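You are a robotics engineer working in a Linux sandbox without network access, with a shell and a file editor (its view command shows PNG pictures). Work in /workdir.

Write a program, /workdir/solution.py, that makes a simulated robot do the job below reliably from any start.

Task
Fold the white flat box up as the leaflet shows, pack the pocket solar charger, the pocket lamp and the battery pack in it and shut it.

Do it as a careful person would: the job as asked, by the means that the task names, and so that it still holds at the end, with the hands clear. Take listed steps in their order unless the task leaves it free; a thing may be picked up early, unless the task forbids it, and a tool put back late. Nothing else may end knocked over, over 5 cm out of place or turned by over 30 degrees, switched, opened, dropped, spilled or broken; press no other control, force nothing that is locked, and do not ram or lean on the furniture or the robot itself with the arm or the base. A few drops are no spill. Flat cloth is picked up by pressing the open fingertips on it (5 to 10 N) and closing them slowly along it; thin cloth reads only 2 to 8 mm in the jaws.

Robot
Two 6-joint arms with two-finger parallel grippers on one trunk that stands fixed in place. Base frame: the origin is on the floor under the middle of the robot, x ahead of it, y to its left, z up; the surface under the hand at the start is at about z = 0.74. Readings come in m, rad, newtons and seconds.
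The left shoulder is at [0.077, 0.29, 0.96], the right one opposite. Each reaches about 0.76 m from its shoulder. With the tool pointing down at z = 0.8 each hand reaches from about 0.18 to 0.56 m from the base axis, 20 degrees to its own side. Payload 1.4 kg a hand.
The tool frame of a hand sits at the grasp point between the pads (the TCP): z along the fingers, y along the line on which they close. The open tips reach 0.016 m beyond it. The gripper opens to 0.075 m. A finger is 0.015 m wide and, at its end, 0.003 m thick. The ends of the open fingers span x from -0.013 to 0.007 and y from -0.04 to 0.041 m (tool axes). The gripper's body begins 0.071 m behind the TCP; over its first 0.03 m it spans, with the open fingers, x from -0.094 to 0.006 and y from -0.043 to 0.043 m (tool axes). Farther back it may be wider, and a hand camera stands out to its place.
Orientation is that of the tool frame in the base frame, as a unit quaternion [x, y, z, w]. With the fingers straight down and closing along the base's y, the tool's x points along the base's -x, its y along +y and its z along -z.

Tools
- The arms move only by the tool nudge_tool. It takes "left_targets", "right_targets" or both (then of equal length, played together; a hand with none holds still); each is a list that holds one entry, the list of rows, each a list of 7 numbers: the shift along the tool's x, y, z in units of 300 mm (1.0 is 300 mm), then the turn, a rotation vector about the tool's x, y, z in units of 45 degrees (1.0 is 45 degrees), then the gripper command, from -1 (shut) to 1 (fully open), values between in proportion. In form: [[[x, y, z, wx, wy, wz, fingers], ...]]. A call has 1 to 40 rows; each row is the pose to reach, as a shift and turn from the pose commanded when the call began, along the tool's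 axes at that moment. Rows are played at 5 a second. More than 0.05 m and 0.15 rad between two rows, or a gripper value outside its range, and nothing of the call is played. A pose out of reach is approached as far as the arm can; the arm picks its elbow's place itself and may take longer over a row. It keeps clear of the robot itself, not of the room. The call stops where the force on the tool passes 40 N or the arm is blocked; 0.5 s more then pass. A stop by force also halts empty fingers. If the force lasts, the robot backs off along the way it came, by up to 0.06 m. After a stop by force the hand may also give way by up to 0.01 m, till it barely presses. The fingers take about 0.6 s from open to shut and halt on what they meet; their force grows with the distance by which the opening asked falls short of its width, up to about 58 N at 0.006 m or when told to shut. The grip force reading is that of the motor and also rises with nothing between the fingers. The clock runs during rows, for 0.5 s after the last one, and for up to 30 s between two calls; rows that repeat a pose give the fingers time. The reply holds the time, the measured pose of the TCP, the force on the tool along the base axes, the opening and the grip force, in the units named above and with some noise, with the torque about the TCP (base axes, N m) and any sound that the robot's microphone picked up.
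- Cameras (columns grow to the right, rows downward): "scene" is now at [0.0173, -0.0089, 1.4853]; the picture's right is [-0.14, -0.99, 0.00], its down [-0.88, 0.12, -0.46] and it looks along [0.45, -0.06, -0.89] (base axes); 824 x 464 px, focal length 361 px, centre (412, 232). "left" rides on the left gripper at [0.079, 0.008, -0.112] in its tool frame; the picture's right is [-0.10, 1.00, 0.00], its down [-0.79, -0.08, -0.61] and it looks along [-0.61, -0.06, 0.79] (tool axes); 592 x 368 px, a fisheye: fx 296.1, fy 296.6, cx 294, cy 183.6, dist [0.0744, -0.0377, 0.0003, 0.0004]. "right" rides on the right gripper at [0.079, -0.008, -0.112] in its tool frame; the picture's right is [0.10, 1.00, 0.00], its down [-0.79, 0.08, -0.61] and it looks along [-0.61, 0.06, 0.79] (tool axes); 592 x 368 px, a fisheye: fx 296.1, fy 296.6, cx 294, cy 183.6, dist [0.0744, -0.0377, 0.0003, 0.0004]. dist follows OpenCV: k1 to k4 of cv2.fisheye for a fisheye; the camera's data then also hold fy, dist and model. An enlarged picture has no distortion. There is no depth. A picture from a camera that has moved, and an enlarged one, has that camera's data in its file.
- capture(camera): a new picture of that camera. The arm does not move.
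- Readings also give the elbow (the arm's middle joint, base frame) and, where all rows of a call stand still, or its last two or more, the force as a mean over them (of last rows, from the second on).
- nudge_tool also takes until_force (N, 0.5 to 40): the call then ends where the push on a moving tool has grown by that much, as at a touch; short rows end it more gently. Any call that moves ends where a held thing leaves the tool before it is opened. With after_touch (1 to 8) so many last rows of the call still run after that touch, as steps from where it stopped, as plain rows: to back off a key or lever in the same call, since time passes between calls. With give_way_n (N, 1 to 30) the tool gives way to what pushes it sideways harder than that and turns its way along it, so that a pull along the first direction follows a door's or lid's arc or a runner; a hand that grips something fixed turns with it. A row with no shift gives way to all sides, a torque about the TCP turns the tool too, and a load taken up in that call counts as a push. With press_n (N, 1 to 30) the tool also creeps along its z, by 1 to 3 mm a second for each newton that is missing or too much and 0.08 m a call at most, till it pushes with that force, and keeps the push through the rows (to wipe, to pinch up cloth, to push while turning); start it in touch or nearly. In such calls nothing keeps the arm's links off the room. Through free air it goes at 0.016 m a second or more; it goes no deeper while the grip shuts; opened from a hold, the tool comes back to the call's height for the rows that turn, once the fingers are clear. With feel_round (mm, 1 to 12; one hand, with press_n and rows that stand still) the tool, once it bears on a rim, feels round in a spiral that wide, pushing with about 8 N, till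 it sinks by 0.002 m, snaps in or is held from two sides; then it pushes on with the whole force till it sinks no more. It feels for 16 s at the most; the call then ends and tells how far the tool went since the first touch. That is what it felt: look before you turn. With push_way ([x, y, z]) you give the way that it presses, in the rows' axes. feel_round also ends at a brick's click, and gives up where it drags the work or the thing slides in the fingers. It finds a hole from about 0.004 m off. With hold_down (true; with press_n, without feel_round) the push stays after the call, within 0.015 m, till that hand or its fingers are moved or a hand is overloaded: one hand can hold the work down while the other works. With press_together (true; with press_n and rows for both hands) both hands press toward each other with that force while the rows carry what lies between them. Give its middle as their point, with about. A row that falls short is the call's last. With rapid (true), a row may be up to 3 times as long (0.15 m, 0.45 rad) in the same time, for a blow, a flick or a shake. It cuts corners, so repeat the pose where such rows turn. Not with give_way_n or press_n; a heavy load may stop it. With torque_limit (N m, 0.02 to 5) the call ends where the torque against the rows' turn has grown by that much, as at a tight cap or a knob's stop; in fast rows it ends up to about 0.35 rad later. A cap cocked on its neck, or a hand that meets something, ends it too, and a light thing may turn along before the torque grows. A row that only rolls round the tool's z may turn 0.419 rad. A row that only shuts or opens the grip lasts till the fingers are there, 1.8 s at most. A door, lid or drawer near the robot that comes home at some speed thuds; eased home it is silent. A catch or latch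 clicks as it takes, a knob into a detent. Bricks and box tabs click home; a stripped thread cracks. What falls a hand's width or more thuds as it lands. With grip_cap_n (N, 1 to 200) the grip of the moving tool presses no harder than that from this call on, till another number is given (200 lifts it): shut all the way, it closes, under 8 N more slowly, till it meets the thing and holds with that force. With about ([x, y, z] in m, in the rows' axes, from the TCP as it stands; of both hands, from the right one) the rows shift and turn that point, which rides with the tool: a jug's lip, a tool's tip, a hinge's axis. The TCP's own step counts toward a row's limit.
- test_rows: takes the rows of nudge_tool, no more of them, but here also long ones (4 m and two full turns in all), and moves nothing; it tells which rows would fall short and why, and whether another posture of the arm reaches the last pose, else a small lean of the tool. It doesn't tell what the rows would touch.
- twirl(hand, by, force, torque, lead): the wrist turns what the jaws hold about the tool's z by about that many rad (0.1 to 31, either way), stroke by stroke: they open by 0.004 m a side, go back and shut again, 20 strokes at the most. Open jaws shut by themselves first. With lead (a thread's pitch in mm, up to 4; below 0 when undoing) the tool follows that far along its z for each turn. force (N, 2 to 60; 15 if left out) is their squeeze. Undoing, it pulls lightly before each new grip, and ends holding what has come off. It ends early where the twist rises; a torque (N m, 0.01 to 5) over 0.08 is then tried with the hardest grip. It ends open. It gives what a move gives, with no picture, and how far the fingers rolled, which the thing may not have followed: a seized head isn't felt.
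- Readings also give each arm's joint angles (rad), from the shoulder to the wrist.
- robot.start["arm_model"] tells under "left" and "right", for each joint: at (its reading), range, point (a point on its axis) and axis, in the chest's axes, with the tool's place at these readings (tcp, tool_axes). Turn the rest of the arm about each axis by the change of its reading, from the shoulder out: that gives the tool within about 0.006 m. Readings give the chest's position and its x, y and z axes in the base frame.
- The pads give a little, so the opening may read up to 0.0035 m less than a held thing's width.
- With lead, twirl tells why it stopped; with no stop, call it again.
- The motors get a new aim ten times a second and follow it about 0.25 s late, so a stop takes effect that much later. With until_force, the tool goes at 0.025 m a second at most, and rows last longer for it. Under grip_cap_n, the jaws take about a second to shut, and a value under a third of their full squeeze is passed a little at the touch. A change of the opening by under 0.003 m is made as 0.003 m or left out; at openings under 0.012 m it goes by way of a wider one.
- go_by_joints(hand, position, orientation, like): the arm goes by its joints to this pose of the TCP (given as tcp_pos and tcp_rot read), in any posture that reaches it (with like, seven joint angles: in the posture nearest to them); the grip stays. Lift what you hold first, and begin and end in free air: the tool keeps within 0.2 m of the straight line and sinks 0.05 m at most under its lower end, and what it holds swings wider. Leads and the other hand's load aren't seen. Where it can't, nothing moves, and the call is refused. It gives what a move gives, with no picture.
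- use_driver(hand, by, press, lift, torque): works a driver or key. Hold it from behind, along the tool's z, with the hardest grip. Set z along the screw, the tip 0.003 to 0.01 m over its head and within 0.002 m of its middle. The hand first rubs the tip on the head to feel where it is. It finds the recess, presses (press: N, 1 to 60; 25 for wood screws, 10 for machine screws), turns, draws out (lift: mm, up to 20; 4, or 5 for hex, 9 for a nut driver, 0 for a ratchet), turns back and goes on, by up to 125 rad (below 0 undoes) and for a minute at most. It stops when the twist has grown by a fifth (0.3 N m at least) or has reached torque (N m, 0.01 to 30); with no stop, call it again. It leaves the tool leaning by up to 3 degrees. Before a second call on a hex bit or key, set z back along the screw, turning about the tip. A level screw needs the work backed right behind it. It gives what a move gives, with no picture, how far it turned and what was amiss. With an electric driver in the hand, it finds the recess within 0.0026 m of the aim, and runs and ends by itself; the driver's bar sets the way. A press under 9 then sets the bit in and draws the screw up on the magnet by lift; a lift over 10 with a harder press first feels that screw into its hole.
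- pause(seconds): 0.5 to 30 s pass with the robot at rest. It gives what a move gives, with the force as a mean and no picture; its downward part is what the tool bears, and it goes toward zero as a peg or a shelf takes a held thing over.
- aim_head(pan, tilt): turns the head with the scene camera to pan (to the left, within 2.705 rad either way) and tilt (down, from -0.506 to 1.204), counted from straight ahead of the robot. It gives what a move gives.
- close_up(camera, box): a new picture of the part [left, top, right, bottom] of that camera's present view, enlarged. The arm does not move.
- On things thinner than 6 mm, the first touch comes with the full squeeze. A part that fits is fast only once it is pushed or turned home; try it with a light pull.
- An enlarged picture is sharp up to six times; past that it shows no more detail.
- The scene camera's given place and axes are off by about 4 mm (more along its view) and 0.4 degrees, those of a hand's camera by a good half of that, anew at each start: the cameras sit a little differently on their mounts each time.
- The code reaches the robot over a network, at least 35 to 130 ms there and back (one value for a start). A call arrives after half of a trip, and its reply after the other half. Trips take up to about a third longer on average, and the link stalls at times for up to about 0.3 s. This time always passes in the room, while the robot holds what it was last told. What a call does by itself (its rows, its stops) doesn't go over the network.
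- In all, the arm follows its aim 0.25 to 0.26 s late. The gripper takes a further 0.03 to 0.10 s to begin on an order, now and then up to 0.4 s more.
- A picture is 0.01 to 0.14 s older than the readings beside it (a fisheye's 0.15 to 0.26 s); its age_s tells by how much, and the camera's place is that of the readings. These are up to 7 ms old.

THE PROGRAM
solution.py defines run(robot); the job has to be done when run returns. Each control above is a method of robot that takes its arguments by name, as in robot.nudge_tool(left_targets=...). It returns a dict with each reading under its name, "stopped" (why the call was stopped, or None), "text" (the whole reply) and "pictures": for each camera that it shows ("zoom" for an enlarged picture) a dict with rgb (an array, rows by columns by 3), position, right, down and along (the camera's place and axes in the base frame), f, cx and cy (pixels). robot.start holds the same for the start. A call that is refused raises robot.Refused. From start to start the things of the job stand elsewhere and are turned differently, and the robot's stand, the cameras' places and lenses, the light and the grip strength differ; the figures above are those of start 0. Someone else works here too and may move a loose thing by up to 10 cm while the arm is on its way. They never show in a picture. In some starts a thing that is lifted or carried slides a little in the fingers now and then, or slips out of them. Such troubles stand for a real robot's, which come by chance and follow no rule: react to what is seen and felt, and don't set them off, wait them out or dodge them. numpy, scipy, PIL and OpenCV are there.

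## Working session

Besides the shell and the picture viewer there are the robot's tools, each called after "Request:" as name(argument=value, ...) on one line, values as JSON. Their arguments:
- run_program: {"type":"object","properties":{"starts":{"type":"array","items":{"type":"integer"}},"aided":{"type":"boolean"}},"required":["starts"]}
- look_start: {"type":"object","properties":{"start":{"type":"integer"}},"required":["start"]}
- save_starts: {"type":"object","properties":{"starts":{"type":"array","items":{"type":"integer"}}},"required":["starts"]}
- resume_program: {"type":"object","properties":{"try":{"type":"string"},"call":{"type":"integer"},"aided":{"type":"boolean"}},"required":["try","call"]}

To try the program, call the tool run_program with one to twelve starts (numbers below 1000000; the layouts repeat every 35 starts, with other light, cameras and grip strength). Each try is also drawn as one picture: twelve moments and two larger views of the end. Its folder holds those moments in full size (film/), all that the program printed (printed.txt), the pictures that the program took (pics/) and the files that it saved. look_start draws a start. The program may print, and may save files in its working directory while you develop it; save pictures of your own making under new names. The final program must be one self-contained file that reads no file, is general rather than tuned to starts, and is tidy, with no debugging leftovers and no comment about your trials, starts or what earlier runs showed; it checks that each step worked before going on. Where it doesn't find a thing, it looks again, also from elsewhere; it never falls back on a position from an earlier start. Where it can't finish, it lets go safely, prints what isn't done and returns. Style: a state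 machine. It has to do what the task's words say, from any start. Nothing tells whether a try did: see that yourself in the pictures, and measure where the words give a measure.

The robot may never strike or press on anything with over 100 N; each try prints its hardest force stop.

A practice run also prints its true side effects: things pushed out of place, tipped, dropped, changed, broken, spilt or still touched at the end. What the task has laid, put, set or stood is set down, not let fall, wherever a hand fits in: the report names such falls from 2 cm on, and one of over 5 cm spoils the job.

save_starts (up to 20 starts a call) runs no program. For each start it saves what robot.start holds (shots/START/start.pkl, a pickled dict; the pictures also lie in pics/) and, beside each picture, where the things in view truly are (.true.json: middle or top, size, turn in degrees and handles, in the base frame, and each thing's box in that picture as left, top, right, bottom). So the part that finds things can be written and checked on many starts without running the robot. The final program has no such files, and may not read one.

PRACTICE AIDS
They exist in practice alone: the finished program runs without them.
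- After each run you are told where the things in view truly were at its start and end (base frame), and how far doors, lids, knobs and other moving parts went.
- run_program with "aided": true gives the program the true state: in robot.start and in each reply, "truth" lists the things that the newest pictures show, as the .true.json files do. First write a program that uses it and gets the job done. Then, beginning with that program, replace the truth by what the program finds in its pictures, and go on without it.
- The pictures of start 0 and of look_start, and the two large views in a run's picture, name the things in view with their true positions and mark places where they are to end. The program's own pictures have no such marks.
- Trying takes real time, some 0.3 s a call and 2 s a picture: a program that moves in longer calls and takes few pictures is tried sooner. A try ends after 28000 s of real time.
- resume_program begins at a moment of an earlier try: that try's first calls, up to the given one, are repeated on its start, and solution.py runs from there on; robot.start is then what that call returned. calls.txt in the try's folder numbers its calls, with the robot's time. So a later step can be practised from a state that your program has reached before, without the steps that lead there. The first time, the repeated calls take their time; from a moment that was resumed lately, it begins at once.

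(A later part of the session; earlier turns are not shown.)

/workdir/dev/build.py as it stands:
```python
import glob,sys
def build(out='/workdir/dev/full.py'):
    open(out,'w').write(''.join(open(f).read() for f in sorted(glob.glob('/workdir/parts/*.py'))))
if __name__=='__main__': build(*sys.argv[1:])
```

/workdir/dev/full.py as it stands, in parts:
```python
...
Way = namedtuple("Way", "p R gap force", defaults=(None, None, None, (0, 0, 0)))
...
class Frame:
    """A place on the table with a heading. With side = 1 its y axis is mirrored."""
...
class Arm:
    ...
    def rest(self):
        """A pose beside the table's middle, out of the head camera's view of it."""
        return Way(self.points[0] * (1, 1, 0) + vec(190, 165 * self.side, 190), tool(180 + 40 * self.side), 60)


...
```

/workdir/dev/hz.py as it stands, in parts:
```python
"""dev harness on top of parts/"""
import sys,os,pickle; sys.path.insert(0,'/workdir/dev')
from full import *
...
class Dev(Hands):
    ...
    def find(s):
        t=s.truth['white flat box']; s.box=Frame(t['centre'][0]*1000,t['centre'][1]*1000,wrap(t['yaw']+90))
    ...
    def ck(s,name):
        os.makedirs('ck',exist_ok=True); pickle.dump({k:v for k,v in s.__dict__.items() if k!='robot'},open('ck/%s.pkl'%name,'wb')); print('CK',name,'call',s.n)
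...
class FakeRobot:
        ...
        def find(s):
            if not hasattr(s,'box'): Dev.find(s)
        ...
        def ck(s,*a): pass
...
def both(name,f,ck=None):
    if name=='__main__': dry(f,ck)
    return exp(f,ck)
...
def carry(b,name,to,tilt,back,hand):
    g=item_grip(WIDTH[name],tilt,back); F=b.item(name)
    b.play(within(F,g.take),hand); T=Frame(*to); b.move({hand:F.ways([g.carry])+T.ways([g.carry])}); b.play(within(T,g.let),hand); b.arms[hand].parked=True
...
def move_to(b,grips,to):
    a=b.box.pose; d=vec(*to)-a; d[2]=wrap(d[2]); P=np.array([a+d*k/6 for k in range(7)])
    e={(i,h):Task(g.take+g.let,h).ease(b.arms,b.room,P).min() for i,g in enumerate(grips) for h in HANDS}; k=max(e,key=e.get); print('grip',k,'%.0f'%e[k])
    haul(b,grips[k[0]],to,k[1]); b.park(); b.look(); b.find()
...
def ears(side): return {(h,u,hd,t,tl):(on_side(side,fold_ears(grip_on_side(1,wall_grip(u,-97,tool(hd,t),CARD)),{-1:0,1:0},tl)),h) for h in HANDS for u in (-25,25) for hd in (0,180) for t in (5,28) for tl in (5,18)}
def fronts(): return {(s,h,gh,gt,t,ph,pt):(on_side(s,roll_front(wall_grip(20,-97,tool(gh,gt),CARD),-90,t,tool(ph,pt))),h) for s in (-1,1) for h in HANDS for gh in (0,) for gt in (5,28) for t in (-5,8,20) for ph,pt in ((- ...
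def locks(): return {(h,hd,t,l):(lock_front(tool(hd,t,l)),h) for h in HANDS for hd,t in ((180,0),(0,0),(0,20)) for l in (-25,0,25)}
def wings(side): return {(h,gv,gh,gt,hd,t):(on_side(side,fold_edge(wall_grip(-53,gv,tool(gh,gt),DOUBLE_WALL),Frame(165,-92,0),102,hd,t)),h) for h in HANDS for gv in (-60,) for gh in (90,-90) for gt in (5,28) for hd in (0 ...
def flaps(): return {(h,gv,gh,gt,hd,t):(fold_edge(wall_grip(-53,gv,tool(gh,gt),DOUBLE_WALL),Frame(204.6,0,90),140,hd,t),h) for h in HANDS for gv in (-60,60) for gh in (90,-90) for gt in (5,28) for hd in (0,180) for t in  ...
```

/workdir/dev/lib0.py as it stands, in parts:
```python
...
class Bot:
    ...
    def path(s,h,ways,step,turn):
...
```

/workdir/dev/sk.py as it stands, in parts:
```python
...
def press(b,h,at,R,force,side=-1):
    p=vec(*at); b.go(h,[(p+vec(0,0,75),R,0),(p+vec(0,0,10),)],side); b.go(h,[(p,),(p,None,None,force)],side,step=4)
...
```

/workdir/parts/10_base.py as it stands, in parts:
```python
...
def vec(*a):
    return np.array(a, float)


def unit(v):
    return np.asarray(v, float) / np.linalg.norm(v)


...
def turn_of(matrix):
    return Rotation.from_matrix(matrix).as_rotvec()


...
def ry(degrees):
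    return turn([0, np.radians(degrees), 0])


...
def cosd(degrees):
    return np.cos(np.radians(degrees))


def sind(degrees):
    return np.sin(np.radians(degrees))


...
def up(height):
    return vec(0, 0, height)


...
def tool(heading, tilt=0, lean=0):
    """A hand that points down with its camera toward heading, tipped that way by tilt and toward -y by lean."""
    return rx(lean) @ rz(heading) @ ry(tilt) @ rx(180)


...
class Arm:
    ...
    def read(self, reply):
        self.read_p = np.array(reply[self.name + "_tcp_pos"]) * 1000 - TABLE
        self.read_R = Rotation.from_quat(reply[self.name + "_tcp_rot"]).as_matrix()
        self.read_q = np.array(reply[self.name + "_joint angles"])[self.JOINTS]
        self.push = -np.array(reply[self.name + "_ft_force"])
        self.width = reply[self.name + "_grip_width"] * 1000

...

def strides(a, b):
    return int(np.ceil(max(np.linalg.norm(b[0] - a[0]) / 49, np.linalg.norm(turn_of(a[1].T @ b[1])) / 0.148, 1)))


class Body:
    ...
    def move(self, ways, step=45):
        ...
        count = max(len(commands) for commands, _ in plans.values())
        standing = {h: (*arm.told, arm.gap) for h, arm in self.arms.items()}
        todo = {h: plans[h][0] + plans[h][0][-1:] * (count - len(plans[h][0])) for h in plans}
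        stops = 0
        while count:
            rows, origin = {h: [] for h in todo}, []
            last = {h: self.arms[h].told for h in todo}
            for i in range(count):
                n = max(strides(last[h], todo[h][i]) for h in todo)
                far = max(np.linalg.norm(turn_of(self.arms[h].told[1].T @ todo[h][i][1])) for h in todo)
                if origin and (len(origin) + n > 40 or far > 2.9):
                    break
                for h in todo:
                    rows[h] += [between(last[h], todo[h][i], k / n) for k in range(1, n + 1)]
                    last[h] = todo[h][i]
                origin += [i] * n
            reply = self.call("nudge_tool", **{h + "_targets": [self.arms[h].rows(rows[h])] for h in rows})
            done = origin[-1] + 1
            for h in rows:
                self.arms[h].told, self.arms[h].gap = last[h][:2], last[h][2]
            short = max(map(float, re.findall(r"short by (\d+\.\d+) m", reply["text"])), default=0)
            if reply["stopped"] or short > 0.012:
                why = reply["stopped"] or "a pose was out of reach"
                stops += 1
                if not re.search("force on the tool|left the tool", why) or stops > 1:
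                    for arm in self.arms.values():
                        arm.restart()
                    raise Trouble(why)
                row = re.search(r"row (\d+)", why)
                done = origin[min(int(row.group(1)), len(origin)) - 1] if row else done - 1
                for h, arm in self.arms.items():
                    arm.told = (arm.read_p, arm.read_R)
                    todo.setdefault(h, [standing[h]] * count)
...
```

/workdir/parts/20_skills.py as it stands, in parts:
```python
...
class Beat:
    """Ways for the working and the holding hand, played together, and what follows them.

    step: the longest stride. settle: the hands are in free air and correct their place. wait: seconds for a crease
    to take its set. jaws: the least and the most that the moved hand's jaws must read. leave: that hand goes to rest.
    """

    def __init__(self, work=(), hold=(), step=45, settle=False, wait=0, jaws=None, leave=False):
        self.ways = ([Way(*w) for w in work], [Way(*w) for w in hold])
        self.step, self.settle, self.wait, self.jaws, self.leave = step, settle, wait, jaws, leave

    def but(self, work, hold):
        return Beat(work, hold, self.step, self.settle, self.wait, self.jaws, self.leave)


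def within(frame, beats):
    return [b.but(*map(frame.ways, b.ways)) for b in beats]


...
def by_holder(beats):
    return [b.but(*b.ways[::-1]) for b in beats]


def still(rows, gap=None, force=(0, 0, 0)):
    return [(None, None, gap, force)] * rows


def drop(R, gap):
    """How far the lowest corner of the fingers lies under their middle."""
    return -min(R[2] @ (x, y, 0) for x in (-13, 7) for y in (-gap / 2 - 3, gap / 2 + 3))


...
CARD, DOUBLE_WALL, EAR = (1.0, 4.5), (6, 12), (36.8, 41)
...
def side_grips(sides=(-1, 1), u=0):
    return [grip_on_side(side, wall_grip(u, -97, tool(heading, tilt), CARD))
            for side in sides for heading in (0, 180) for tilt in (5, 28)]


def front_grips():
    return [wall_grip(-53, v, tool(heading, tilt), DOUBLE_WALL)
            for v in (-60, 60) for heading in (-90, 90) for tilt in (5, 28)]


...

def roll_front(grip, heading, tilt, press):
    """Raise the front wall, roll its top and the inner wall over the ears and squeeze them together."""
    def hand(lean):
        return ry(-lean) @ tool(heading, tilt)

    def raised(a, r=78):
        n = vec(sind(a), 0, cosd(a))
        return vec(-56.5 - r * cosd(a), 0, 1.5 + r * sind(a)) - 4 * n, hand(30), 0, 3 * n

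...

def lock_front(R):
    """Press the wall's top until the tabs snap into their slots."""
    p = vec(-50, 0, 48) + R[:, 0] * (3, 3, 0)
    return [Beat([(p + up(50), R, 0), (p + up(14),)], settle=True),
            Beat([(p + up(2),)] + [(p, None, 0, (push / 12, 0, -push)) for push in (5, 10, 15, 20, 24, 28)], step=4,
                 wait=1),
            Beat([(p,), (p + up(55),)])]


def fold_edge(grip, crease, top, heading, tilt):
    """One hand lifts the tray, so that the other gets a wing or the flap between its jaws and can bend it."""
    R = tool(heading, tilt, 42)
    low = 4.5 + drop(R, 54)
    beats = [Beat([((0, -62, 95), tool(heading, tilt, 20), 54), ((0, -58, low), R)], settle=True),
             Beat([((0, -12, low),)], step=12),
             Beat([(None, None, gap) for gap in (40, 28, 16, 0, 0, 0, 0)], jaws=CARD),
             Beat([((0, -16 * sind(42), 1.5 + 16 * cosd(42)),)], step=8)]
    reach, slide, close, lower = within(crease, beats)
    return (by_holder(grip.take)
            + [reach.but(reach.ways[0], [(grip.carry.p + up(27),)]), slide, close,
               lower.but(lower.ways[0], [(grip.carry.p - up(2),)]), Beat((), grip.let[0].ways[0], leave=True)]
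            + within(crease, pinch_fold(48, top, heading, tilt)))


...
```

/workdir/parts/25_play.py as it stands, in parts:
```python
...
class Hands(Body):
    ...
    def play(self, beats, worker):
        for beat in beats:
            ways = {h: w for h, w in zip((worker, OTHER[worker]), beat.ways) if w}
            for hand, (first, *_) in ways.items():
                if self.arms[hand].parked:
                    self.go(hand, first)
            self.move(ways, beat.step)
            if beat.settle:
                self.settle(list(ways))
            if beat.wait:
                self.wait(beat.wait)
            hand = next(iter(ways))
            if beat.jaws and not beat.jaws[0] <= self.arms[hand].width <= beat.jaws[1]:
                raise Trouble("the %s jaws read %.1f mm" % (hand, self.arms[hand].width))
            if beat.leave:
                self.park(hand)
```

```bash
cd /workdir; python3 - <<'E'
s=open('parts/10_base.py').read()
s=s.replace('''                stops += 1
                if not re.search("force on the tool|left the tool", why) or stops > 1:''','''                stops += 0.15 if "left the tool" in why else 1 if "force on the tool" in why else 2
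                if stops >= 2:''')
open('parts/10_base.py','w').write(s)
s=open('parts/20_skills.py').read()
a=s.index('def roll_front'); z=s.index('def lock_front')
s=s[:a]+'''def roll_front(grip, tilt, press):
    """Raise the front wall, roll its top and the inner wall over the ears and squeeze the tabs up to their slots."""
    def hand(lean):
        return ry(-lean) @ tool(-90, tilt)

    def raised(a, r=78):
        n = vec(sind(a), 0, cosd(a))
        return vec(-56.5 - r * cosd(a), 0, 1.5 + r * sind(a)) - 4 * n, hand(30), 0, 3 * n

    def far_finger(p, lean, force, gap=44):
        return vec(*p) - (gap / 2 + 1.5) * vec(cosd(lean), 0, sind(lean)), hand(lean), gap, force

    def rolled(a, lean, push, gap=44):
        n = vec(cosd(a), 0, -sind(a))
        return far_finger(vec(-55 + 32 * sind(a), 0, 48 + 32 * cosd(a)) - 3 * n, lean, push * n - (a > 60, 0, 0), gap)

    def squeezed(gap):
        return (-58 + gap / 2, 0, low), hand(0), gap, up(-4)

    floor, holder = vec(12, 0, 3) + 12 * unit(press[:, 0] * (1, 1, 0)), ry(30) @ press
    graze, low = 3 + drop(hand(35), 0), 4 + drop(hand(0), 0)
    return by_holder(grip.take) + [
        Beat([((-180, -15, 100), hand(35), 0), ((-178, -15, 20),)], [(grip.carry.p + up(38),)], settle=True),
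        Beat([((-170, -15, graze),), ((-138, -10, graze),)], step=10),
        Beat((), [grip.carry], step=10)] + by_holder(grip.let) + [
        Beat((), [(floor + (15, 0, 85), holder, 0), (floor + up(10),)]),
        Beat((), [(floor,), (floor, None, 0, (-4, 0, -20))], step=4),
        Beat([raised(15, 80)] + [raised(a) for a in (30, 45, 60, 75, 88)], step=14),
        Beat([rolled(-10, 30, 3, gap) for gap in (10, 20, 32, 44)]),
        Beat([rolled(*x) for x in ((10, 28, 4.5), (30, 26, 5.5), (50, 24, 6.5), (70, 22, 7), (90, 20, 7), (90, 20, 7))],
             step=6),
        Beat([far_finger((-22, 0, 35), 15, (-1, 0, -7))] * 2 + [far_finger((-21, 0, 20), 8, up(-6))] * 2
             + [far_finger((-18, 0, low), 2, up(-4))] * 2, step=6),
        Beat([squeezed(gap) for gap in (34, 26, 20, 16, 13) for _ in range(2)]),
        *[Beat([squeezed(gap)] * 3) for gap in (11, 10, 9)],
        Beat([squeezed(7)] * 3, wait=2, jaws=DOUBLE_WALL),
        Beat([((-53, 0, low), None, 30)] * 3 + [((-53, 0, 100),)], [(floor,), (floor + (20, 0, 90),)])]


'''+s[z:]
open('parts/20_skills.py','w').write(s)
s=open('dev/hz.py').read()
s=s.replace("CARD),-90,t,tool(ph,pt))","CARD),t,tool(ph,pt))").replace("(-90,21))}","(-90,14))}")
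open('dev/hz.py','w').write(s)
E
python3 dev/build.py
cat > solution.py <<'E'
import sys; sys.path.insert(0,'/workdir/dev')
from hz import *
K=('fw','wt','iw','rfe','lfe')
def f(b):
    b.find()
    move_to(b,side_grips(),(430,-170,85)); b.ck('at')
    step(b,fronts(),*K); print('clicks',b.clicks); b.ck('front')
    step(b,locks(),'fw','wt','iw','rs','ls'); print('clicks',b.clicks); b.ck('lock')
run=both(__name__,f,'095_start63:ears')
E
python3 solution.py
```

```text
grip (6, 'right') 20
choose (1, 'right', 0, 28, 20, -90, 14) 8
  ! call 176 left margin 22 x -39 [ 411.4 -175.4   27. ] [48.2 54.6 78.3  6.8 79.5 54.9]
  ! call 186 left margin 23 x -11 [ 416.4 -151.5  115.4] [45.9 42.7 78.4 18.6 78.  52.8]
  ! call 186 arms 15
  ! call 187 arms 16
clicks 0
choose ('right', 180, 0, -25) 20
clicks 0
dry end 193 seconds 92.4
```

Request:
resume_program(try="095_start63", call=160, aided=true)

```text
start 63: the program ran to its end; ended at 436 s after 31 calls; force stops 0; side effects: pk box is still touched; pk box front is still touched; pk box inner is still touched; picture: runs/100_start63/film.png
truly, at the start (base frame, m): white flat box middle [0.378, -0.088, 0.741], turned -90.0 degrees; pocket solar charger middle [0.356, 0.105, 0.748], turned 56.0 degrees; white flat box inside top [0.38, -0.088, 0.743], turned -90.0 degrees; pocket lamp middle [0.453, 0.107, 0.749], turned -126.0 degrees; battery pack middle [0.548, 0.113, 0.749], turned -26.0 degrees; white flat box front wall middle [0.299, -0.088, 0.741], turned to -0.0 degrees (shut 90.0, open 0.0); white flat box wall top middle [0.273, -0.088, 0.741], turned to -0.0 degrees (shut 90.0, open 0.0); white flat box inner wall middle [0.248, -0.088, 0.741], turned to -0.0 degrees (shut 90.0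, open 0.0); white flat box right front ear middle [0.297, -0.207, 0.741], turned to -0.0 degrees (shut 90.0, open 0.0); white flat box right side middle [0.378, -0.207, 0.741], turned to 0.0 degrees (shut 90.0, open 0.0); white flat box left front ear middle [0.297, 0.031, 0.741], turned to -0.0 degrees (shut 90.0, open 0.0); white flat box back wall middle [0.458, -0.088, 0.741], turned to -0.0 degrees (shut 90.0, open 0.0); white flat box left side middle [0.378, 0.031, 0.741], turned to 0.0 degrees (shut 90.0, open 0.0); white flat box right back ear middle [0.457, -0.207, 0.741], turned to 0.0 degrees (shut 90.0, open 0.0); white flat box left back ear middle [0.457, 0.031, 0.741], turned to 0.0 degrees (shut 90.0, open 0.0); white flat box lid middle [0.532, -0.088, 0.741], turned to -0.0 degrees (shut 90.0, open 0.0)
truly, at the end (base frame, m): white flat box middle [0.428, -0.165, 0.742], turned -5.0 degrees; pocket solar charger middle [0.319, 0.172, 0.748], turned 90.0 degrees; white flat box inside top [0.429, -0.164, 0.743], turned -5.0 degrees; pocket lamp middle [0.408, 0.175, 0.749], turned -90.0 degrees; battery pack middle [0.534, 0.13, 0.749], turned -55.0 degrees; white flat box front wall middle [0.423, -0.222, 0.764], turned to 89.4 degrees (shut 90.0, open 0.0); white flat box inner wall middle [0.424, -0.213, 0.767], turned to 103.7 degrees (shut 90.0, open 0.0); white flat box wall top middle [0.424, -0.219, 0.788], turned to 70.8 degrees (shut 90.0, open 0.0); white flat box left front ear middle [0.355, -0.213, 0.765], turned to 89.6 degrees (shut 90.0, open 0.0); white flat box left back ear middle [0.362, -0.105, 0.765], turned to 87.2 degrees (shut 90.0, open 0.0); white flat box back wall middle [0.435, -0.086, 0.742], turned to 0.0 degrees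 (shut 90.0, open 0.0); white flat box left side middle [0.332, -0.157, 0.764], turned to 88.2 degrees (shut 90.0, open 0.0); white flat box right back ear middle [0.505, -0.118, 0.765], turned to 87.6 degrees (shut 90.0, open 0.0); white flat box right side middle [0.525, -0.174, 0.764], turned to 88.2 degrees (shut 90.0, open 0.0); white flat box lid middle [0.442, -0.013, 0.742], turned to -0.1 degrees (shut 90.0, open 0.0); white flat box left lid wing middle [0.334, -0.001, 0.742], turned to 0.3 degrees (shut 90.0, open 0.0)
truly, parts that move: white flat box front wall turns from 90 (shut) to 0 (open) degrees: -0 at the start, -0 to 91.3 on the way, 89.4 at the end; white flat box wall top turns from 90 (shut) to 0 (open) degrees: -0 at the start, -0 to 96.1 on the way, 70.8 at the end; white flat box inner wall turns from 90 (shut) to 0 (open) degrees: -0 at the start, -0 to 103.8 on the way, 103.7 at the end; white flat box right front ear turns from 90 (shut) to 0 (open) degrees: -0 at the start, -0 to 104.4 on the way, 89.6 at the end; white flat box right side turns from 90 (shut) to 0 (open) degrees: 0 at the start, 0 to 90 on the way, 88.2 at the end; white flat box left front ear turns from 90 (shut) to 0 (open) degrees: -0 at the start, -0 to 102.8 on the way, 89.6 at the end; white flat box back wall turns from 90 (shut) to 0 (open) degrees: -0 at the start, -0.2 to 1.3 on the way, 0 at the end; white flat box left side turns from 90 (shut) to 0 (open) degrees: 0 at the start, 0 to 90.2 on the way, 88.2 at the end
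grip (6, 'right') 20
hauled t384 r(-3 96 101) F(0 -0 1) w35.8 rfe 87 rs 81 lfe 88 ls 82 rbe 88 lbe 88 
CK at call 169
choose (1, 'right', 0, 28, 20, -90, 14) 8
 0 t400 l(19 96 58) F(-0 -1 1) w36.0 fw 0 wt -0 iw -0 rfe 87 lfe 88 
 1 t402 l(19 95 26) F(0 0 -0) w2.0 fw 0 wt -0 iw -0 rfe 87 lfe 88 
 2 t408 l(21 97 66) F(-0 -0 1) w2.0 r(-177 15 19) F(1 0 -0) w0.0 fw 0 wt -0 iw -0 rfe 87 lfe 88 box (3 4 24) 0 10
 3 t410 l(21 97 66) F(-0 -1 -0) w2.0 r(-142 9 6) F(2 0 0) w0.0 fw 0 wt -0 iw -0 rfe 87 lfe 88 box (3 3 24) 0 11
 4 t411 l(21 98 34) F(-3 -2 -0) w2.0 r(-142 9 6) F(1 0 2) w0.0 fw 7 wt 3 iw 3 rfe 87 lfe 88 box (3 2 7) 0 2
 5 t414 l(20 96 101) F(-1 -0 2) w36.0 r(-142 9 6) F(0 1 1) w0.0 fw 2 wt 2 iw 2 rfe 87 lfe 88 box (6 3 5) 0 2
 6 t417 l(12 10 16) F(-1 -3 0) w0.0 r(-142 9 6) F(1 -0 1) w0.0 fw 2 wt 2 iw 2 rfe 87 lfe 88 box (7 3 4) 0 2
 7 t419 l(12 18 -2) F(-1 2 -17) w0.0 r(-142 9 6) F(1 1 1) w0.0 fw 5 wt 2 iw 2 rfe 87 lfe 88 box (8 3 1) 0 0
 8 t422 l(12 19 -3) F(-1 2 -18) w0.0 r(-60 3 80) F(2 -2 -0) w0.0 fw 78 wt 7 iw 6 rfe 87 lfe 88 box (8 3 1) 0 0
 9 t424 l(12 19 -3) F(-1 2 -18) w0.0 r(-76 1 72) F(1 -1 -1) w44.2 fw 83 wt 5 iw 5 rfe 88 lfe 88 box (8 3 1) 0 0
 10 t426 l(12 19 -3) F(-1 2 -17) w0.0 r(-42 2 44) F(-1 -0 -7) w44.8 fw 91 wt 67 iw 13 rfe 104 lfe 103 box (8 3 1) 0 0
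 11 t429 l(12 19 -3) F(-1 2 -20) w0.0 r(-33 2 2) F(-1 0 -1) w44.6 fw 88 wt 96 iw 34 rfe 90 lfe 90 box (8 3 1) 0 0
 STOP 188 stopped in row 7 (right hand): the held thing left the tool; the commanded pose is now the
 STOP 189 stopped in row 7 (right hand): the held thing left the tool; the commanded pose is now the
 STOP 190 stopped in row 4 (left hand): the arm was blocked; the commanded pose is now the measured 
 12 t436 l(4 14 8) F(-1 -1 1) w0.0 r(-46 1 3) F(-1 1 0) w13.2 fw 89 wt 71 iw 104 rfe 90 lfe 90 box (6 4 2) 0 0
TROUBLE at call 190 stopped in row 4 (left hand): the arm was blocked; the commanded pose is now the measured one
```

```bash
cd /workdir; python3 - <<'E'
s=open('parts/10_base.py').read()
s=s.replace('''def strides(a, b):
    return int(np.ceil(max(np.linalg.norm(b[0] - a[0]) / 49, np.linalg.norm(turn_of(a[1].T @ b[1])) / 0.148, 1)))''','''def strides(a, b, longest):
    angle = np.linalg.norm(turn_of(a[1].T @ b[1]))
    return int(np.ceil(max(np.linalg.norm(b[0] - a[0]) / longest, angle * 330 / longest, 1)))''')
s=s.replace("n = max(strides(last[h], todo[h][i]) for h in todo)","n = min(max(strides(last[h], todo[h][i], 9 if stops and not i else 49) for h in todo), 40)")
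open('parts/10_base.py','w').write(s)
s=open('parts/20_skills.py').read()
s=s.replace('''    def squeezed(gap):
        return (-58 + gap / 2, 0, low), hand(0), gap, up(-4)

''','')
s=s.replace('''        Beat([squeezed(gap) for gap in (34, 26, 20, 16, 13) for _ in range(2)]),
        *[Beat([squeezed(gap)] * 3) for gap in (11, 10, 9)],
        Beat([squeezed(7)] * 3, wait=2, jaws=DOUBLE_WALL),
''','''        Beat([((-50, 0, low), hand(0), 44, up(-4))], step=6),
        Beat([way for gap in (34, 26, 20, 16, 13, 11, 10, 9, 7) for way in still(2, gap, up(-4))], wait=2, jaws=DOUBLE_WALL),
''')
open('parts/20_skills.py','w').write(s)
s=open('solution.py').read()
s=s.replace("    move_to(b,side_grips(),(430,-170,85)); b.ck('at')\n","").replace('095_start63:ears','100_start63:at')
open('solution.py','w').write(s)
E
python3 dev/build.py; python3 solution.py
```

```text
choose (1, 'right', 0, 28, -5, -90, 14) 9
  ! call 179 left margin 22 x -39 [ 412.4 -176.4   27. ] [48.2 54.8 77.7  7.1 79.4 54.9]
  ! call 186 left margin 22 x -12 [ 417.3 -152.5  115.4] [45.9 43.  77.8 18.9 78.  52.8]
  ! call 186 arms 18
clicks 0
choose ('right', 180, 0, -25) 20
clicks 0
dry end 193 seconds 72.2
```

Request:
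resume_program(try="100_start63", call=169, aided=true)

```text
start 63: the program ran to its end; ended at 469 s after 34 calls; force stops 0; side effects: none; picture: runs/101_start63/film.png
truly, at the start (base frame, m): white flat box middle [0.378, -0.088, 0.741], turned -90.0 degrees; pocket solar charger middle [0.356, 0.105, 0.748], turned 56.0 degrees; white flat box inside top [0.38, -0.088, 0.743], turned -90.0 degrees; pocket lamp middle [0.453, 0.107, 0.749], turned -126.0 degrees; battery pack middle [0.548, 0.113, 0.749], turned -26.0 degrees; white flat box front wall middle [0.299, -0.088, 0.741], turned to -0.0 degrees (shut 90.0, open 0.0); white flat box wall top middle [0.273, -0.088, 0.741], turned to -0.0 degrees (shut 90.0, open 0.0); white flat box inner wall middle [0.248, -0.088, 0.741], turned to -0.0 degrees (shut 90.0, open 0.0); white flat box right front ear middle [0.297, -0.207, 0.741], turned to -0.0 degrees (shut 90.0, open 0.0); white flat box right side middle [0.378, -0.207, 0.741], turned to 0.0 degrees (shut 90.0, open 0.0); white flat box left front ear middle [0.297, 0.031, 0.741], turned to -0.0 degrees (shut 90.0, open 0.0); white flat box back wall middle [0.458, -0.088, 0.741], turned to -0.0 degrees (shut 90.0, open 0.0); white flat box left side middle [0.378, 0.031, 0.741], turned to 0.0 degrees (shut 90.0, open 0.0); white flat box right back ear middle [0.457, -0.207, 0.741], turned to 0.0 degrees (shut 90.0, open 0.0); white flat box left back ear middle [0.457, 0.031, 0.741], turned to 0.0 degrees (shut 90.0, open 0.0); white flat box lid middle [0.532, -0.088, 0.741], turned to -0.0 degrees (shut 90.0, open 0.0)
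truly, at the end (base frame, m): white flat box middle [0.429, -0.164, 0.741], turned -4.0 degrees; pocket solar charger middle [0.319, 0.172, 0.748], turned 90.0 degrees; white flat box inside top [0.429, -0.162, 0.743], turned -4.0 degrees; pocket lamp middle [0.408, 0.175, 0.749], turned -90.0 degrees; battery pack middle [0.534, 0.13, 0.749], turned -55.0 degrees; white flat box wall top middle [0.423, -0.247, 0.78], turned to 50.4 degrees (shut 90.0, open 0.0); white flat box left front ear middle [0.354, -0.212, 0.768], turned to 87.9 degrees (shut 90.0, open 0.0); white flat box inner wall middle [0.424, -0.225, 0.79], turned to 61.8 degrees (shut 90.0, open 0.0); white flat box front wall middle [0.424, -0.234, 0.759], turned to 51.3 degrees (shut 90.0, open 0.0); white flat box left side middle [0.33, -0.156, 0.764], turned to 82.4 degrees (shut 90.0, open 0.0); red plug middle [0.277, -0.782, 0.746], turned 0.0 degrees; box leaflet middle [0.644, -0.478, 0.873], turned -90.0 degrees; white flat box left back ear middle [0.359, -0.104, 0.767], turned to 87.4 degrees (shut 90.0, open 0.0); green plug middle [0.307, -0.847, 0.746], turned 0.0 degrees; white flat box right side middle [0.529, -0.171, 0.764], turned to 81.4 degrees (shut 90.0, open 0.0)
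truly, parts that move: white flat box front wall turns from 90 (shut) to 0 (open) degrees: -0 at the start, -0 to 92.1 on the way, 51.3 at the end; white flat box wall top turns from 90 (shut) to 0 (open) degrees: -0 at the start, -0 to 70.6 on the way, 50.4 at the end; white flat box inner wall turns from 90 (shut) to 0 (open) degrees: -0 at the start, -0 to 109.6 on the way, 61.8 at the end; white flat box right front ear turns from 90 (shut) to 0 (open) degrees: -0 at the start, -0 to 105.8 on the way, 88 at the end; white flat box right side turns from 90 (shut) to 0 (open) degrees: 0 at the start, 0 to 90.1 on the way, 81.4 at the end; white flat box left front ear turns from 90 (shut) to 0 (open) degrees: -0 at the start, -0 to 105.6 on the way, 87.9 at the end; white flat box back wall turns from 90 (shut) to 0 (open) degrees: -0 at the start, -0.2 to 1 on the way, 0 at the end; white flat box left side turns from 90 (shut) to 0 (open) degrees: 0 at the start, 0 to 90.1 on the way, 82.4 at the end
choose (1, 'right', 0, 28, -5, -90, 14) 9
 0 t400 l(20 96 59) F(1 1 -0) w36.0 fw 0 wt -0 iw -0 rfe 87 lfe 88 
 1 t402 l(19 94 27) F(0 -0 0) w2.0 fw 0 wt -0 iw -0 rfe 87 lfe 88 
 2 t408 l(20 97 68) F(2 1 1) w2.0 r(-177 15 20) F(0 -0 -0) w0.0 fw 0 wt -0 iw -0 rfe 87 lfe 88 box (3 3 24) 0 10
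 3 t410 l(21 96 67) F(1 0 1) w2.0 r(-142 10 4) F(0 -0 0) w0.0 fw 0 wt -0 iw -0 rfe 87 lfe 88 box (4 2 24) 1 10
 4 t411 l(21 98 33) F(-2 -1 -0) w2.0 r(-142 9 3) F(2 2 1) w0.0 fw 6 wt 2 iw 2 rfe 87 lfe 88 box (4 1 6) 0 1
 5 t414 l(19 96 102) F(3 1 0) w36.0 r(-142 9 3) F(0 0 -0) w0.0 fw 2 wt 2 iw 2 rfe 87 lfe 88 box (5 1 4) 1 2
 6 t417 l(11 8 17) F(-2 -3 0) w0.0 r(-142 9 3) F(-1 1 -1) w0.0 fw 2 wt 2 iw 2 rfe 87 lfe 88 box (7 2 4) 1 2
 7 t419 l(12 18 -3) F(-1 1 -19) w0.0 r(-142 9 3) F(1 -1 2) w0.0 fw 4 wt 2 iw 2 rfe 87 lfe 88 box (7 3 1) 1 0
 8 t422 l(12 18 -2) F(-1 2 -18) w0.0 r(-61 4 79) F(2 1 1) w0.0 fw 77 wt 7 iw 6 rfe 87 lfe 88 box (7 3 1) 1 0
 9 t424 l(12 18 -2) F(-1 1 -18) w0.0 r(-78 3 71) F(1 -1 -0) w44.2 fw 81 wt 5 iw 4 rfe 88 lfe 88 box (7 3 1) 1 0
 10 t426 l(12 17 -2) F(-1 2 -17) w0.0 r(-44 1 45) F(-2 -0 -7) w44.8 fw 92 wt 60 iw 13 rfe 105 lfe 105 box (7 3 1) 1 0
 11 t429 l(12 17 -2) F(-1 2 -18) w0.0 r(-42 2 43) F(4 -1 -19) w44.2 fw 92 wt 60 iw 31 rfe 106 lfe 106 box (7 3 1) 1 0
 12 t430 l(12 17 -2) F(-2 2 -17) w0.0 r(-42 1 43) F(2 -1 -18) w44.4 fw 91 wt 61 iw 32 rfe 106 lfe 106 box (7 3 1) 1 0
 13 t438 l(12 18 -2) F(-1 2 -18) w0.0 r(-48 -0 9) F(-1 0 -6) w8.8 fw 90 wt 71 iw 110 rfe 90 lfe 90 box (7 3 1) 1 0
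 14 t440 l(33 10 96) F(-2 -2 1) w0.0 r(-54 0 99) F(-0 0 -0) w29.8 fw 51 wt 51 iw 62 rfe 87 lfe 88 box (7 3 1) 1 0
end t0  fw 51 wt 51 iw 62 rfe 87 rs 82 lfe 88 ls 82 rbe 88 lbe 87 box (7 3 1) 1 0
clicks 0
CK front call 194
choose ('right', 180, 0, -25) 20
 0 t457 r(-54 1 60) F(-1 2 -1) w0.0 fw 51 wt 51 iw 62 rs 82 ls 82 
 1 t462 r(-51 10 37) F(1 2 -21) w0.0 fw 54 wt 50 iw 73 rs 90 ls 90 
 2 t464 r(-53 1 104) F(1 -1 1) w0.0 fw 51 wt 50 iw 62 rs 81 ls 82 
end t0  fw 51 wt 50 iw 62 rfe 88 rs 81 lfe 88 ls 82 rbe 88 lbe 87 
clicks 0
CK lock call 203
```

```bash
cd /workdir; python3 - <<'E'
s=open('parts/20_skills.py').read()
a=s.index("    return by_holder(grip.take) + [\n        Beat([((-180, -15"); z=s.index('def lock_front')
s=s[:a]+'''    return by_holder(grip.take) + [
        Beat([((-180, -15, 100), hand(35), 0), ((-178, -15, 20),)], [(grip.carry.p + up(38),)], settle=True),
        Beat([((-170, -15, graze),), ((-138, -10, graze),)], step=10),
        Beat((), [grip.carry], step=10)] + by_holder(grip.let) + within(Frame(5, 0, 0), [
            Beat((), [(floor + (15, 0, 85), holder, 0), (floor + up(10),)]),
            Beat((), [(floor,), (floor, None, 0, (-4, 0, -20))], step=4),
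            Beat([raised(15, 80)] + [raised(a) for a in (30, 45, 60, 75, 88)], step=14),
            Beat([rolled(-10, 30, 3, gap) for gap in (10, 20, 32, 44)]),
            Beat([rolled(*x) for x in ((10, 28, 4.5), (30, 26, 5.5), (50, 24, 6), (70, 22, 6), (90, 20, 6), (90, 20, 6))],
                 step=6),
            Beat([far_finger((-22, 0, 35), 15, (-3, 0, -6))] * 2 + [far_finger((-21, 0, 20), 8, (-1, 0, -6))] * 2
                 + [far_finger((-18, 0, low), 2, up(-3))] * 2, step=6),
            Beat([((-50, 0, low), hand(0), 44, up(-3))], step=6),
            Beat([way for gap in (34, 26, 20, 15) for way in still(2, gap, up(-3))]),
            *[beat for gap in (10.5, 9.5) for beat in (
                Beat([((-53, 0, low + 6), None, 15)] + still(3, gap)), Beat([((-53, 0, low - 4), None, gap, up(-12))] * 3))],
            Beat(still(2), jaws=DOUBLE_WALL),
            Beat([((-53, 0, low), None, 30)] * 3 + [((-53, 0, 100),)], [(floor,), (floor + (20, 0, 90),)])])


'''+s[z:]
s=s.replace("push * n - (a > 60, 0, 0), gap)","push * n - (3 * (a > 60), 0, 0), gap)")
s=s.replace("floor, holder = vec(12, 0, 3)","floor, holder = vec(9, 0, 3)").replace("graze, low = 3 + drop(hand(35), 0), 4 + drop(hand(0), 0)","graze, low = 3 + drop(hand(35), 0), 7 + drop(hand(0), 0)")
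open('parts/20_skills.py','w').write(s)
E
python3 dev/build.py; python3 solution.py
```

```text
choose (1, 'right', 0, 28, -5, -90, 14) 7
  ! call 179 left margin 22 x -39 [ 412.6 -174.4   27. ] [48.  54.6 78.3  6.8 79.4 54.7]
  ! call 191 left margin 23 x -11 [ 417.6 -150.5  115.3] [45.7 42.8 78.3 18.7 77.9 52.6]
  ! call 191 arms 16
  ! call 192 arms 23
clicks 0
choose ('right', 180, 0, -25) 20
clicks 0
dry end 198 seconds 78.0
```

Request:
resume_program(try="100_start63", call=169, aided=true)

```text
start 63: the program ran to its end; ended at 472 s after 38 calls; force stops 0; side effects: none; picture: runs/102_start63/film.png
truly, at the start (base frame, m): white flat box middle [0.378, -0.088, 0.741], turned -90.0 degrees; pocket solar charger middle [0.356, 0.105, 0.748], turned 56.0 degrees; white flat box inside top [0.38, -0.088, 0.743], turned -90.0 degrees; pocket lamp middle [0.453, 0.107, 0.749], turned -126.0 degrees; battery pack middle [0.548, 0.113, 0.749], turned -26.0 degrees; white flat box front wall middle [0.299, -0.088, 0.741], turned to -0.0 degrees (shut 90.0, open 0.0); white flat box wall top middle [0.273, -0.088, 0.741], turned to -0.0 degrees (shut 90.0, open 0.0); white flat box inner wall middle [0.248, -0.088, 0.741], turned to -0.0 degrees (shut 90.0, open 0.0); white flat box right front ear middle [0.297, -0.207, 0.741], turned to -0.0 degrees (shut 90.0, open 0.0); white flat box right side middle [0.378, -0.207, 0.741], turned to 0.0 degrees (shut 90.0, open 0.0); white flat box left front ear middle [0.297, 0.031, 0.741], turned to -0.0 degrees (shut 90.0, open 0.0); white flat box back wall middle [0.458, -0.088, 0.741], turned to -0.0 degrees (shut 90.0, open 0.0); white flat box left side middle [0.378, 0.031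, 0.741], turned to 0.0 degrees (shut 90.0, open 0.0); white flat box right back ear middle [0.457, -0.207, 0.741], turned to 0.0 degrees (shut 90.0, open 0.0); white flat box left back ear middle [0.457, 0.031, 0.741], turned to 0.0 degrees (shut 90.0, open 0.0); white flat box lid middle [0.532, -0.088, 0.741], turned to -0.0 degrees (shut 90.0, open 0.0)
truly, at the end (base frame, m): white flat box middle [0.428, -0.164, 0.741], turned -5.0 degrees; pocket solar charger middle [0.319, 0.172, 0.748], turned 90.0 degrees; white flat box inside top [0.428, -0.163, 0.743], turned -5.0 degrees; pocket lamp middle [0.408, 0.175, 0.749], turned -90.0 degrees; battery pack middle [0.534, 0.13, 0.749], turned -55.0 degrees; white flat box wall top middle [0.424, -0.218, 0.787], turned to 88.5 degrees (shut 90.0, open 0.0); white flat box front wall middle [0.423, -0.221, 0.764], turned to 89.3 degrees (shut 90.0, open 0.0); white flat box inner wall middle [0.424, -0.214, 0.765], turned to 90.6 degrees (shut 90.0, open 0.0); white flat box left side middle [0.331, -0.157, 0.764], turned to 89.1 degrees (shut 90.0, open 0.0); red plug middle [0.277, -0.782, 0.746], turned 0.0 degrees; box leaflet middle [0.644, -0.478, 0.873], turned -90.0 degrees; white flat box left back ear middle [0.361, -0.104, 0.764], turned to 87.4 degrees (shut 90.0, open 0.0); green plug middle [0.307, -0.847, 0.746], turned 0.0 degrees; white flat box right side middle [0.525, -0.172, 0.764], turned to 89.1 degrees (shut 90.0, open 0.0)
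truly, parts that move: white flat box front wall turns from 90 (shut) to 0 (open) degrees: -0 at the start, -0 to 92.1 on the way, 89.3 at the end; white flat box wall top turns from 90 (shut) to 0 (open) degrees: -0 at the start, -0 to 92.6 on the way, 88.5 at the end; white flat box inner wall turns from 90 (shut) to 0 (open) degrees: -0 at the start, -0 to 101.9 on the way, 90.6 at the end; white flat box right front ear turns from 90 (shut) to 0 (open) degrees: -0 at the start, -0 to 105.3 on the way, 89.6 at the end; white flat box right side turns from 90 (shut) to 0 (open) degrees: 0 at the start, 0 to 89.4 on the way, 89.1 at the end; white flat box left front ear turns from 90 (shut) to 0 (open) degrees: -0 at the start, -0 to 105.4 on the way, 89.6 at the end; white flat box back wall turns from 90 (shut) to 0 (open) degrees: -0 at the start, -0.2 to 1.1 on the way, -0 at the end; white flat box left side turns from 90 (shut) to 0 (open) degrees: 0 at the start, 0 to 89.9 on the way, 89.1 at the end

 2 t408 l(20 97 67) F(0 1 1) w2.0 r(-178 14 20) F(0 1 0) w0.0 fw 0 wt -0 iw -0 rfe 87 lfe 88 box (3 4 24) 0 10
 3 t410 l(20 97 67) F(-0 0 0) w2.0 r(-141 11 4) F(2 2 0) w0.0 fw 0 wt -0 iw -0 rfe 87 lfe 88 box (4 4 24) 0 10
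 4 t412 l(21 99 33) F(-1 -1 -1) w2.0 r(-142 9 3) F(1 -0 0) w0.0 fw 5 wt 2 iw 2 rfe 87 lfe 88 box (4 3 6) 0 1
 5 t414 l(19 96 102) F(-1 -1 1) w36.0 r(-142 9 3) F(1 0 2) w0.0 fw 2 wt 2 iw 2 rfe 87 lfe 88 box (5 3 4) 0 2
 6 t417 l(12 10 17) F(-0 1 -0) w0.0 r(-142 10 3) F(1 1 1) w0.0 fw 2 wt 2 iw 2 rfe 87 lfe 88 box (6 4 4) 0 2
 7 t419 l(12 19 -2) F(-3 1 -17) w0.0 r(-142 10 3) F(2 0 1) w0.0 fw 5 wt 2 iw 2 rfe 87 lfe 88 box (7 4 1) 0 0
 8 t422 l(12 19 -2) F(-1 1 -18) w0.0 r(-55 4 81) F(2 2 -1) w0.0 fw 82 wt 7 iw 6 rfe 88 lfe 88 box (7 4 1) 0 0
 9 t424 l(12 19 -2) F(-2 1 -18) w0.0 r(-73 3 72) F(1 0 -0) w43.8 fw 86 wt 5 iw 4 rfe 89 lfe 89 box (7 4 1) 0 0
 10 t426 l(12 19 -2) F(-2 3 -17) w0.0 r(-47 1 46) F(0 -1 -10) w44.2 fw 92 wt 58 iw 11 rfe 104 lfe 104 box (7 4 1) 0 0
 11 t429 l(12 19 -2) F(-2 1 -19) w0.0 r(-44 1 45) F(5 -2 -16) w43.6 fw 92 wt 61 iw 29 rfe 105 lfe 105 box (7 4 1) 0 0
 12 t430 l(12 19 -2) F(-3 1 -19) w0.0 r(-45 1 45) F(2 -0 -16) w43.8 fw 92 wt 62 iw 29 rfe 105 lfe 105 box (7 4 1) 0 0
 13 t432 l(12 19 -2) F(-2 -0 -19) w0.0 r(-43 -0 18) F(1 0 -9) w18.0 fw 89 wt 93 iw 67 rfe 90 lfe 90 box (7 4 1) 0 0
 14 t435 l(12 19 -2) F(-2 0 -19) w0.0 r(-45 0 20) F(1 0 -2) w15.6 fw 89 wt 83 iw 82 rfe 90 lfe 90 box (7 4 1) 0 0
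 15 t436 l(12 19 -2) F(-2 1 -17) w0.0 r(-45 -0 17) F(0 2 -18) w15.4 fw 89 wt 83 iw 82 rfe 90 lfe 90 box (7 4 1) 0 0
 16 t439 l(12 19 -2) F(-1 1 -18) w0.0 r(-47 -1 18) F(-1 1 -0) w9.6 fw 90 wt 78 iw 102 rfe 90 lfe 90 box (7 4 1) 0 0
 TEXT heard: click, click
 17 t440 l(12 19 -2) F(-1 1 -17) w0.0 r(-49 -4 -0) F(-1 1 -9) w9.4 fw 90 wt 84 iw 96 rfe 90 lfe 90 box (6 4 1) 0 0
 18 t442 l(12 19 -2) F(-2 1 -19) w0.0 r(-49 -2 2) F(-1 0 -1) w9.4 fw 90 wt 84 iw 96 rfe 90 lfe 90 box (6 4 1) 0 0
 19 t444 l(35 11 95) F(-0 -0 1) w0.0 r(-51 -0 99) F(-0 1 -0) w30.4 fw 89 wt 84 iw 95 rfe 90 lfe 90 box (6 4 1) 0 0
end t0  fw 89 wt 84 iw 95 rfe 90 rs 89 lfe 90 ls 89 rbe 88 lbe 87 box (6 4 1) 0 0
clicks 2
CK front call 198
choose ('right', 180, 0, -25) 20
 0 t460 r(-53 0 61) F(0 0 0) w0.0 fw 89 wt 84 iw 95 rs 89 ls 89 
 1 t465 r(-53 13 38) F(1 1 -23) w0.0 fw 91 wt 88 iw 91 rs 89 ls 89 
 2 t467 r(-52 1 105) F(-1 0 1) w0.0 fw 89 wt 88 iw 91 rs 89 ls 89 
end t0  fw 89 wt 88 iw 91 rfe 90 rs 89 lfe 90 ls 89 rbe 88 lbe 87 
clicks 2
CK lock call 207
```

```bash
cd /workdir; python3 - <<'E'
s=open('parts/20_skills.py').read()
a=s.index("            *[beat for gap in (10.5, 9.5) for beat in ("); z=s.index("            Beat(still(2), jaws=DOUBLE_WALL),")
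s=s[:a]+'''            *[beat for gap in (10.5, 9.5, 6, 10, 9.2, 0, 10.4, 9.6, 8.8) for beat in seat(gap)],
'''+s[z:]
s=s.replace('''    floor, holder = vec(9, 0, 3)''','''    def seat(gap):
        return [Beat([((-53, 0, low + 7), None, 15)] + still(3, gap, up(2)), until_click=True),
                Beat([((-53, 0, low - 4), None, gap, up(-12))] * 3, until_click=True)]

    floor, holder = vec(9, 0, 3)''')
s=s.replace('''    to take its set. jaws: the least and the most that the moved hand's jaws must read. leave: that hand goes to rest.
    """

    def __init__(self, work=(), hold=(), step=45, settle=False, wait=0, jaws=None, leave=False):
        self.ways = ([Way(*w) for w in work], [Way(*w) for w in hold])
        self.step, self.settle, self.wait, self.jaws, self.leave = step, settle, wait, jaws, leave

    def but(self, work, hold):
        return Beat(work, hold, self.step, self.settle, self.wait, self.jaws, self.leave)
''','''    to take its set. jaws: the least and the most that the moved hand's jaws must read. leave: that hand goes to rest.
    until_click: left out once both tabs have been heard.
    """

    def __init__(self, work=(), hold=(), step=45, settle=False, wait=0, jaws=None, leave=False, until_click=False):
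        self.ways = ([Way(*w) for w in work], [Way(*w) for w in hold])
        self.step, self.settle, self.wait, self.jaws, self.leave = step, settle, wait, jaws, leave
        self.until_click = until_click

    def but(self, work, hold):
        return Beat(work, hold, self.step, self.settle, self.wait, self.jaws, self.leave, self.until_click)
''')
s=s.replace("for push in (5, 10, 15, 20, 24, 28)]","for push in (5, 10, 15, 20, 24)]")
open('parts/20_skills.py','w').write(s)
s=open('parts/25_play.py').read()
s=s.replace('''        for beat in beats:
            ways =''','''        for beat in beats:
            if beat.until_click and self.clicks >= 2:
                continue
            ways =''')
open('parts/25_play.py','w').write(s)
E
python3 dev/build.py
cat > solution.py <<'E'
import sys; sys.path.insert(0,'/workdir/dev')
from hz import *
K=('bw','lid','rw','lw','fl')
def f(b):
    b.find()
    move_to(b,front_grips(),(410,-130,25))
    step(b,wings(1),*K)
    move_to(b,front_grips(),(410,-80,-15))
    step(b,wings(-1),*K); b.ck('wings')
    move_to(b,front_grips(),(400,-20,-75))
    step(b,flaps(),*K); b.ck('flap')
run=both(__name__,f,'102_start63:lock')
E
python3 solution.py
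```

```text
grip (3, 'right') 20
choose ('left', -60, 90, 5, 180, 35) 5
  ! call 218 arms 10
  ! call 221 arms 21
  ! call 222 arms 21
grip (0, 'right') 20
choose ('right', -60, 90, 28, 180, 35) 20
grip (0, 'right') 20
choose ('right', -60, -90, 5, 180, 20) 20
dry end 264 seconds 171.8
```

```bash
cd /workdir; sed -i 's/(410,-130,25)/(390,-70,20)/; s/(410,-80,-15)/(390,-60,-15)/' solution.py; python3 solution.py
```

```text
grip (2, 'right') 19
choose ('left', -60, 90, 28, 180, 35) 20
grip (0, 'right') 20
choose ('right', -60, 90, 28, 180, 35) 20
grip (0, 'right') 20
choose ('right', -60, -90, 5, 180, 20) 20
dry end 264 seconds 169.4
```

Request:
resume_program(try="102_start63", call=207, aided=true)

```text
start 63: the program ran to its end; ended at 516 s after 21 calls; force stops 0; side effects: pk box front is still touched; pk box inner is still touched; pk box left dust is still touched; picture: runs/103_start63/film.png
truly, at the start (base frame, m): white flat box middle [0.378, -0.088, 0.741], turned -90.0 degrees; pocket solar charger middle [0.356, 0.105, 0.748], turned 56.0 degrees; white flat box inside top [0.38, -0.088, 0.743], turned -90.0 degrees; pocket lamp middle [0.453, 0.107, 0.749], turned -126.0 degrees; battery pack middle [0.548, 0.113, 0.749], turned -26.0 degrees; white flat box front wall middle [0.299, -0.088, 0.741], turned to -0.0 degrees (shut 90.0, open 0.0); white flat box wall top middle [0.273, -0.088, 0.741], turned to -0.0 degrees (shut 90.0, open 0.0); white flat box inner wall middle [0.248, -0.088, 0.741], turned to -0.0 degrees (shut 90.0, open 0.0); white flat box right front ear middle [0.297, -0.207, 0.741], turned to -0.0 degrees (shut 90.0, open 0.0); white flat box right side middle [0.378, -0.207, 0.741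], turned to 0.0 degrees (shut 90.0, open 0.0); white flat box left front ear middle [0.297, 0.031, 0.741], turned to -0.0 degrees (shut 90.0, open 0.0); white flat box back wall middle [0.458, -0.088, 0.741], turned to -0.0 degrees (shut 90.0, open 0.0); white flat box left side middle [0.378, 0.031, 0.741], turned to 0.0 degrees (shut 90.0, open 0.0); white flat box right back ear middle [0.457, -0.207, 0.741], turned to 0.0 degrees (shut 90.0, open 0.0); white flat box left back ear middle [0.457, 0.031, 0.741], turned to 0.0 degrees (shut 90.0, open 0.0); white flat box lid middle [0.532, -0.088, 0.741], turned to -0.0 degrees (shut 90.0, open 0.0)
truly, at the end (base frame, m): white flat box middle [0.386, -0.081, 0.767], turned -71.0 degrees; pocket solar charger middle [0.319, 0.172, 0.748], turned 90.0 degrees; white flat box inside top [0.388, -0.081, 0.769], turned -71.0 degrees; pocket lamp middle [0.408, 0.175, 0.749], turned -90.0 degrees; battery pack middle [0.552, 0.142, 0.749], turned -39.0 degrees; white flat box left lid wing middle [0.5, 0.069, 0.766], turned to 33.5 degrees (shut 90.0, open 0.0); white flat box wall top middle [0.336, -0.098, 0.814], turned to 85.8 degrees (shut 90.0, open 0.0); white flat box inner wall middle [0.339, -0.097, 0.792], turned to 94.7 degrees (shut 90.0, open 0.0); white flat box front wall middle [0.333, -0.099, 0.791], turned to 89.5 degrees (shut 90.0, open 0.0); white flat box left side middle [0.355, 0.011, 0.789], turned to 89.1 degrees (shut 90.0, open 0.0); white flat box left back ear middle [0.415, 0.004, 0.788], turned to 87.3 degrees (shut 90.0, open 0.0); white flat box lid middle [0.531, -0.032, 0.759], turned to 0.1 degrees (shut 90.0, open 0.0); white flat box lid flap middle [0.597, -0.01, 0.753],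 turned to 0.1 degrees (shut 90.0, open 0.0); white flat box back wall middle [0.461, -0.056, 0.764], turned to -3.3 degrees (shut 90.0, open 0.0); white flat box right side middle [0.417, -0.173, 0.792], turned to 89.1 degrees (shut 90.0, open 0.0); white flat box right back ear middle [0.461, -0.131, 0.79], turned to 87.7 degrees (shut 90.0, open 0.0)
truly, parts that move: white flat box front wall turns from 90 (shut) to 0 (open) degrees: -0 at the start, -0 to 92.1 on the way, 89.5 at the end; white flat box wall top turns from 90 (shut) to 0 (open) degrees: -0 at the start, -0 to 92.6 on the way, 85.8 at the end; white flat box inner wall turns from 90 (shut) to 0 (open) degrees: -0 at the start, -0 to 101.9 on the way, 94.7 at the end; white flat box right front ear turns from 90 (shut) to 0 (open) degrees: -0 at the start, -0 to 105.3 on the way, 89.6 at the end; white flat box right side turns from 90 (shut) to 0 (open) degrees: 0 at the start, 0 to 89.4 on the way, 89.1 at the end; white flat box left front ear turns from 90 (shut) to 0 (open) degrees: -0 at the start, -0 to 105.4 on the way, 89.6 at the end; white flat box back wall turns from 90 (shut) to 0 (open) degrees: -0 at the start, -3.3 to 1.1 on the way, -3.3 at the end; white flat box left side turns from 90 (shut) to 0 (open) degrees: 0 at the start, 0 to 89.9 on the way, 89.1 at the end
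grip (2, 'right') 19
hauled t486 r(-55 -62 98) F(-0 -0 1) w35.8 fw 89 wt 87 iw 92 rfe 90 rs 89 lfe 90 ls 89 rbe 88 lbe 87 box (-4 -6 2) 0 0
choose ('left', -60, 90, 28, 180, 35) 19
 0 t498 r(-54 60 58) F(0 -0 1) w35.8 bw -0 lid 0 rw 0 lw 0 fl 0 
 1 t500 r(-53 60 29) F(-1 -0 -1) w8.6 bw -0 lid 0 rw 0 lw 0 fl 0 
 2 t508 l(164 151 27) F(-0 -1 -0) w53.6 r(-53 61 56) F(0 0 1) w8.6 bw -0 lid 0 rw 0 lw 0 fl 0 box (-1 0 28) 0 1
 3 t509 l(164 102 29) F(0 -1 -1) w53.6 r(-53 61 56) F(-2 0 -1) w8.6 bw -0 lid 0 rw 0 lw 0 fl 0 box (-1 0 28) 0 1
 4 t516 l(164 103 28) F(-0 -1 -0) w7.6 r(-54 59 56) F(-1 0 1) w8.6 bw -3 lid 0 rw 0 lw 34 fl 0 box (-3 -3 27) -1 2
TROUBLE at call 227 the left jaws read 7.6 mm
```

```bash
cd /workdir; sed -i 's/Beat(\[(None, None, gap) for gap in (40, 28, 16, 0, 0, 0, 0)\], jaws=CARD)/Beat([(None, None, gap) for gap in (40, 28, 16, 0, 0)], jaws=(1, 16))/' parts/20_skills.py; python3 dev/build.py; python3 solution.py
```

```text
grip (2, 'right') 19
choose ('left', -60, 90, 28, 180, 35) 20
grip (0, 'right') 20
choose ('right', -60, 90, 28, 180, 35) 20
grip (0, 'right') 20
choose ('right', -60, -90, 5, 180, 20) 20
dry end 264 seconds 168.2
```

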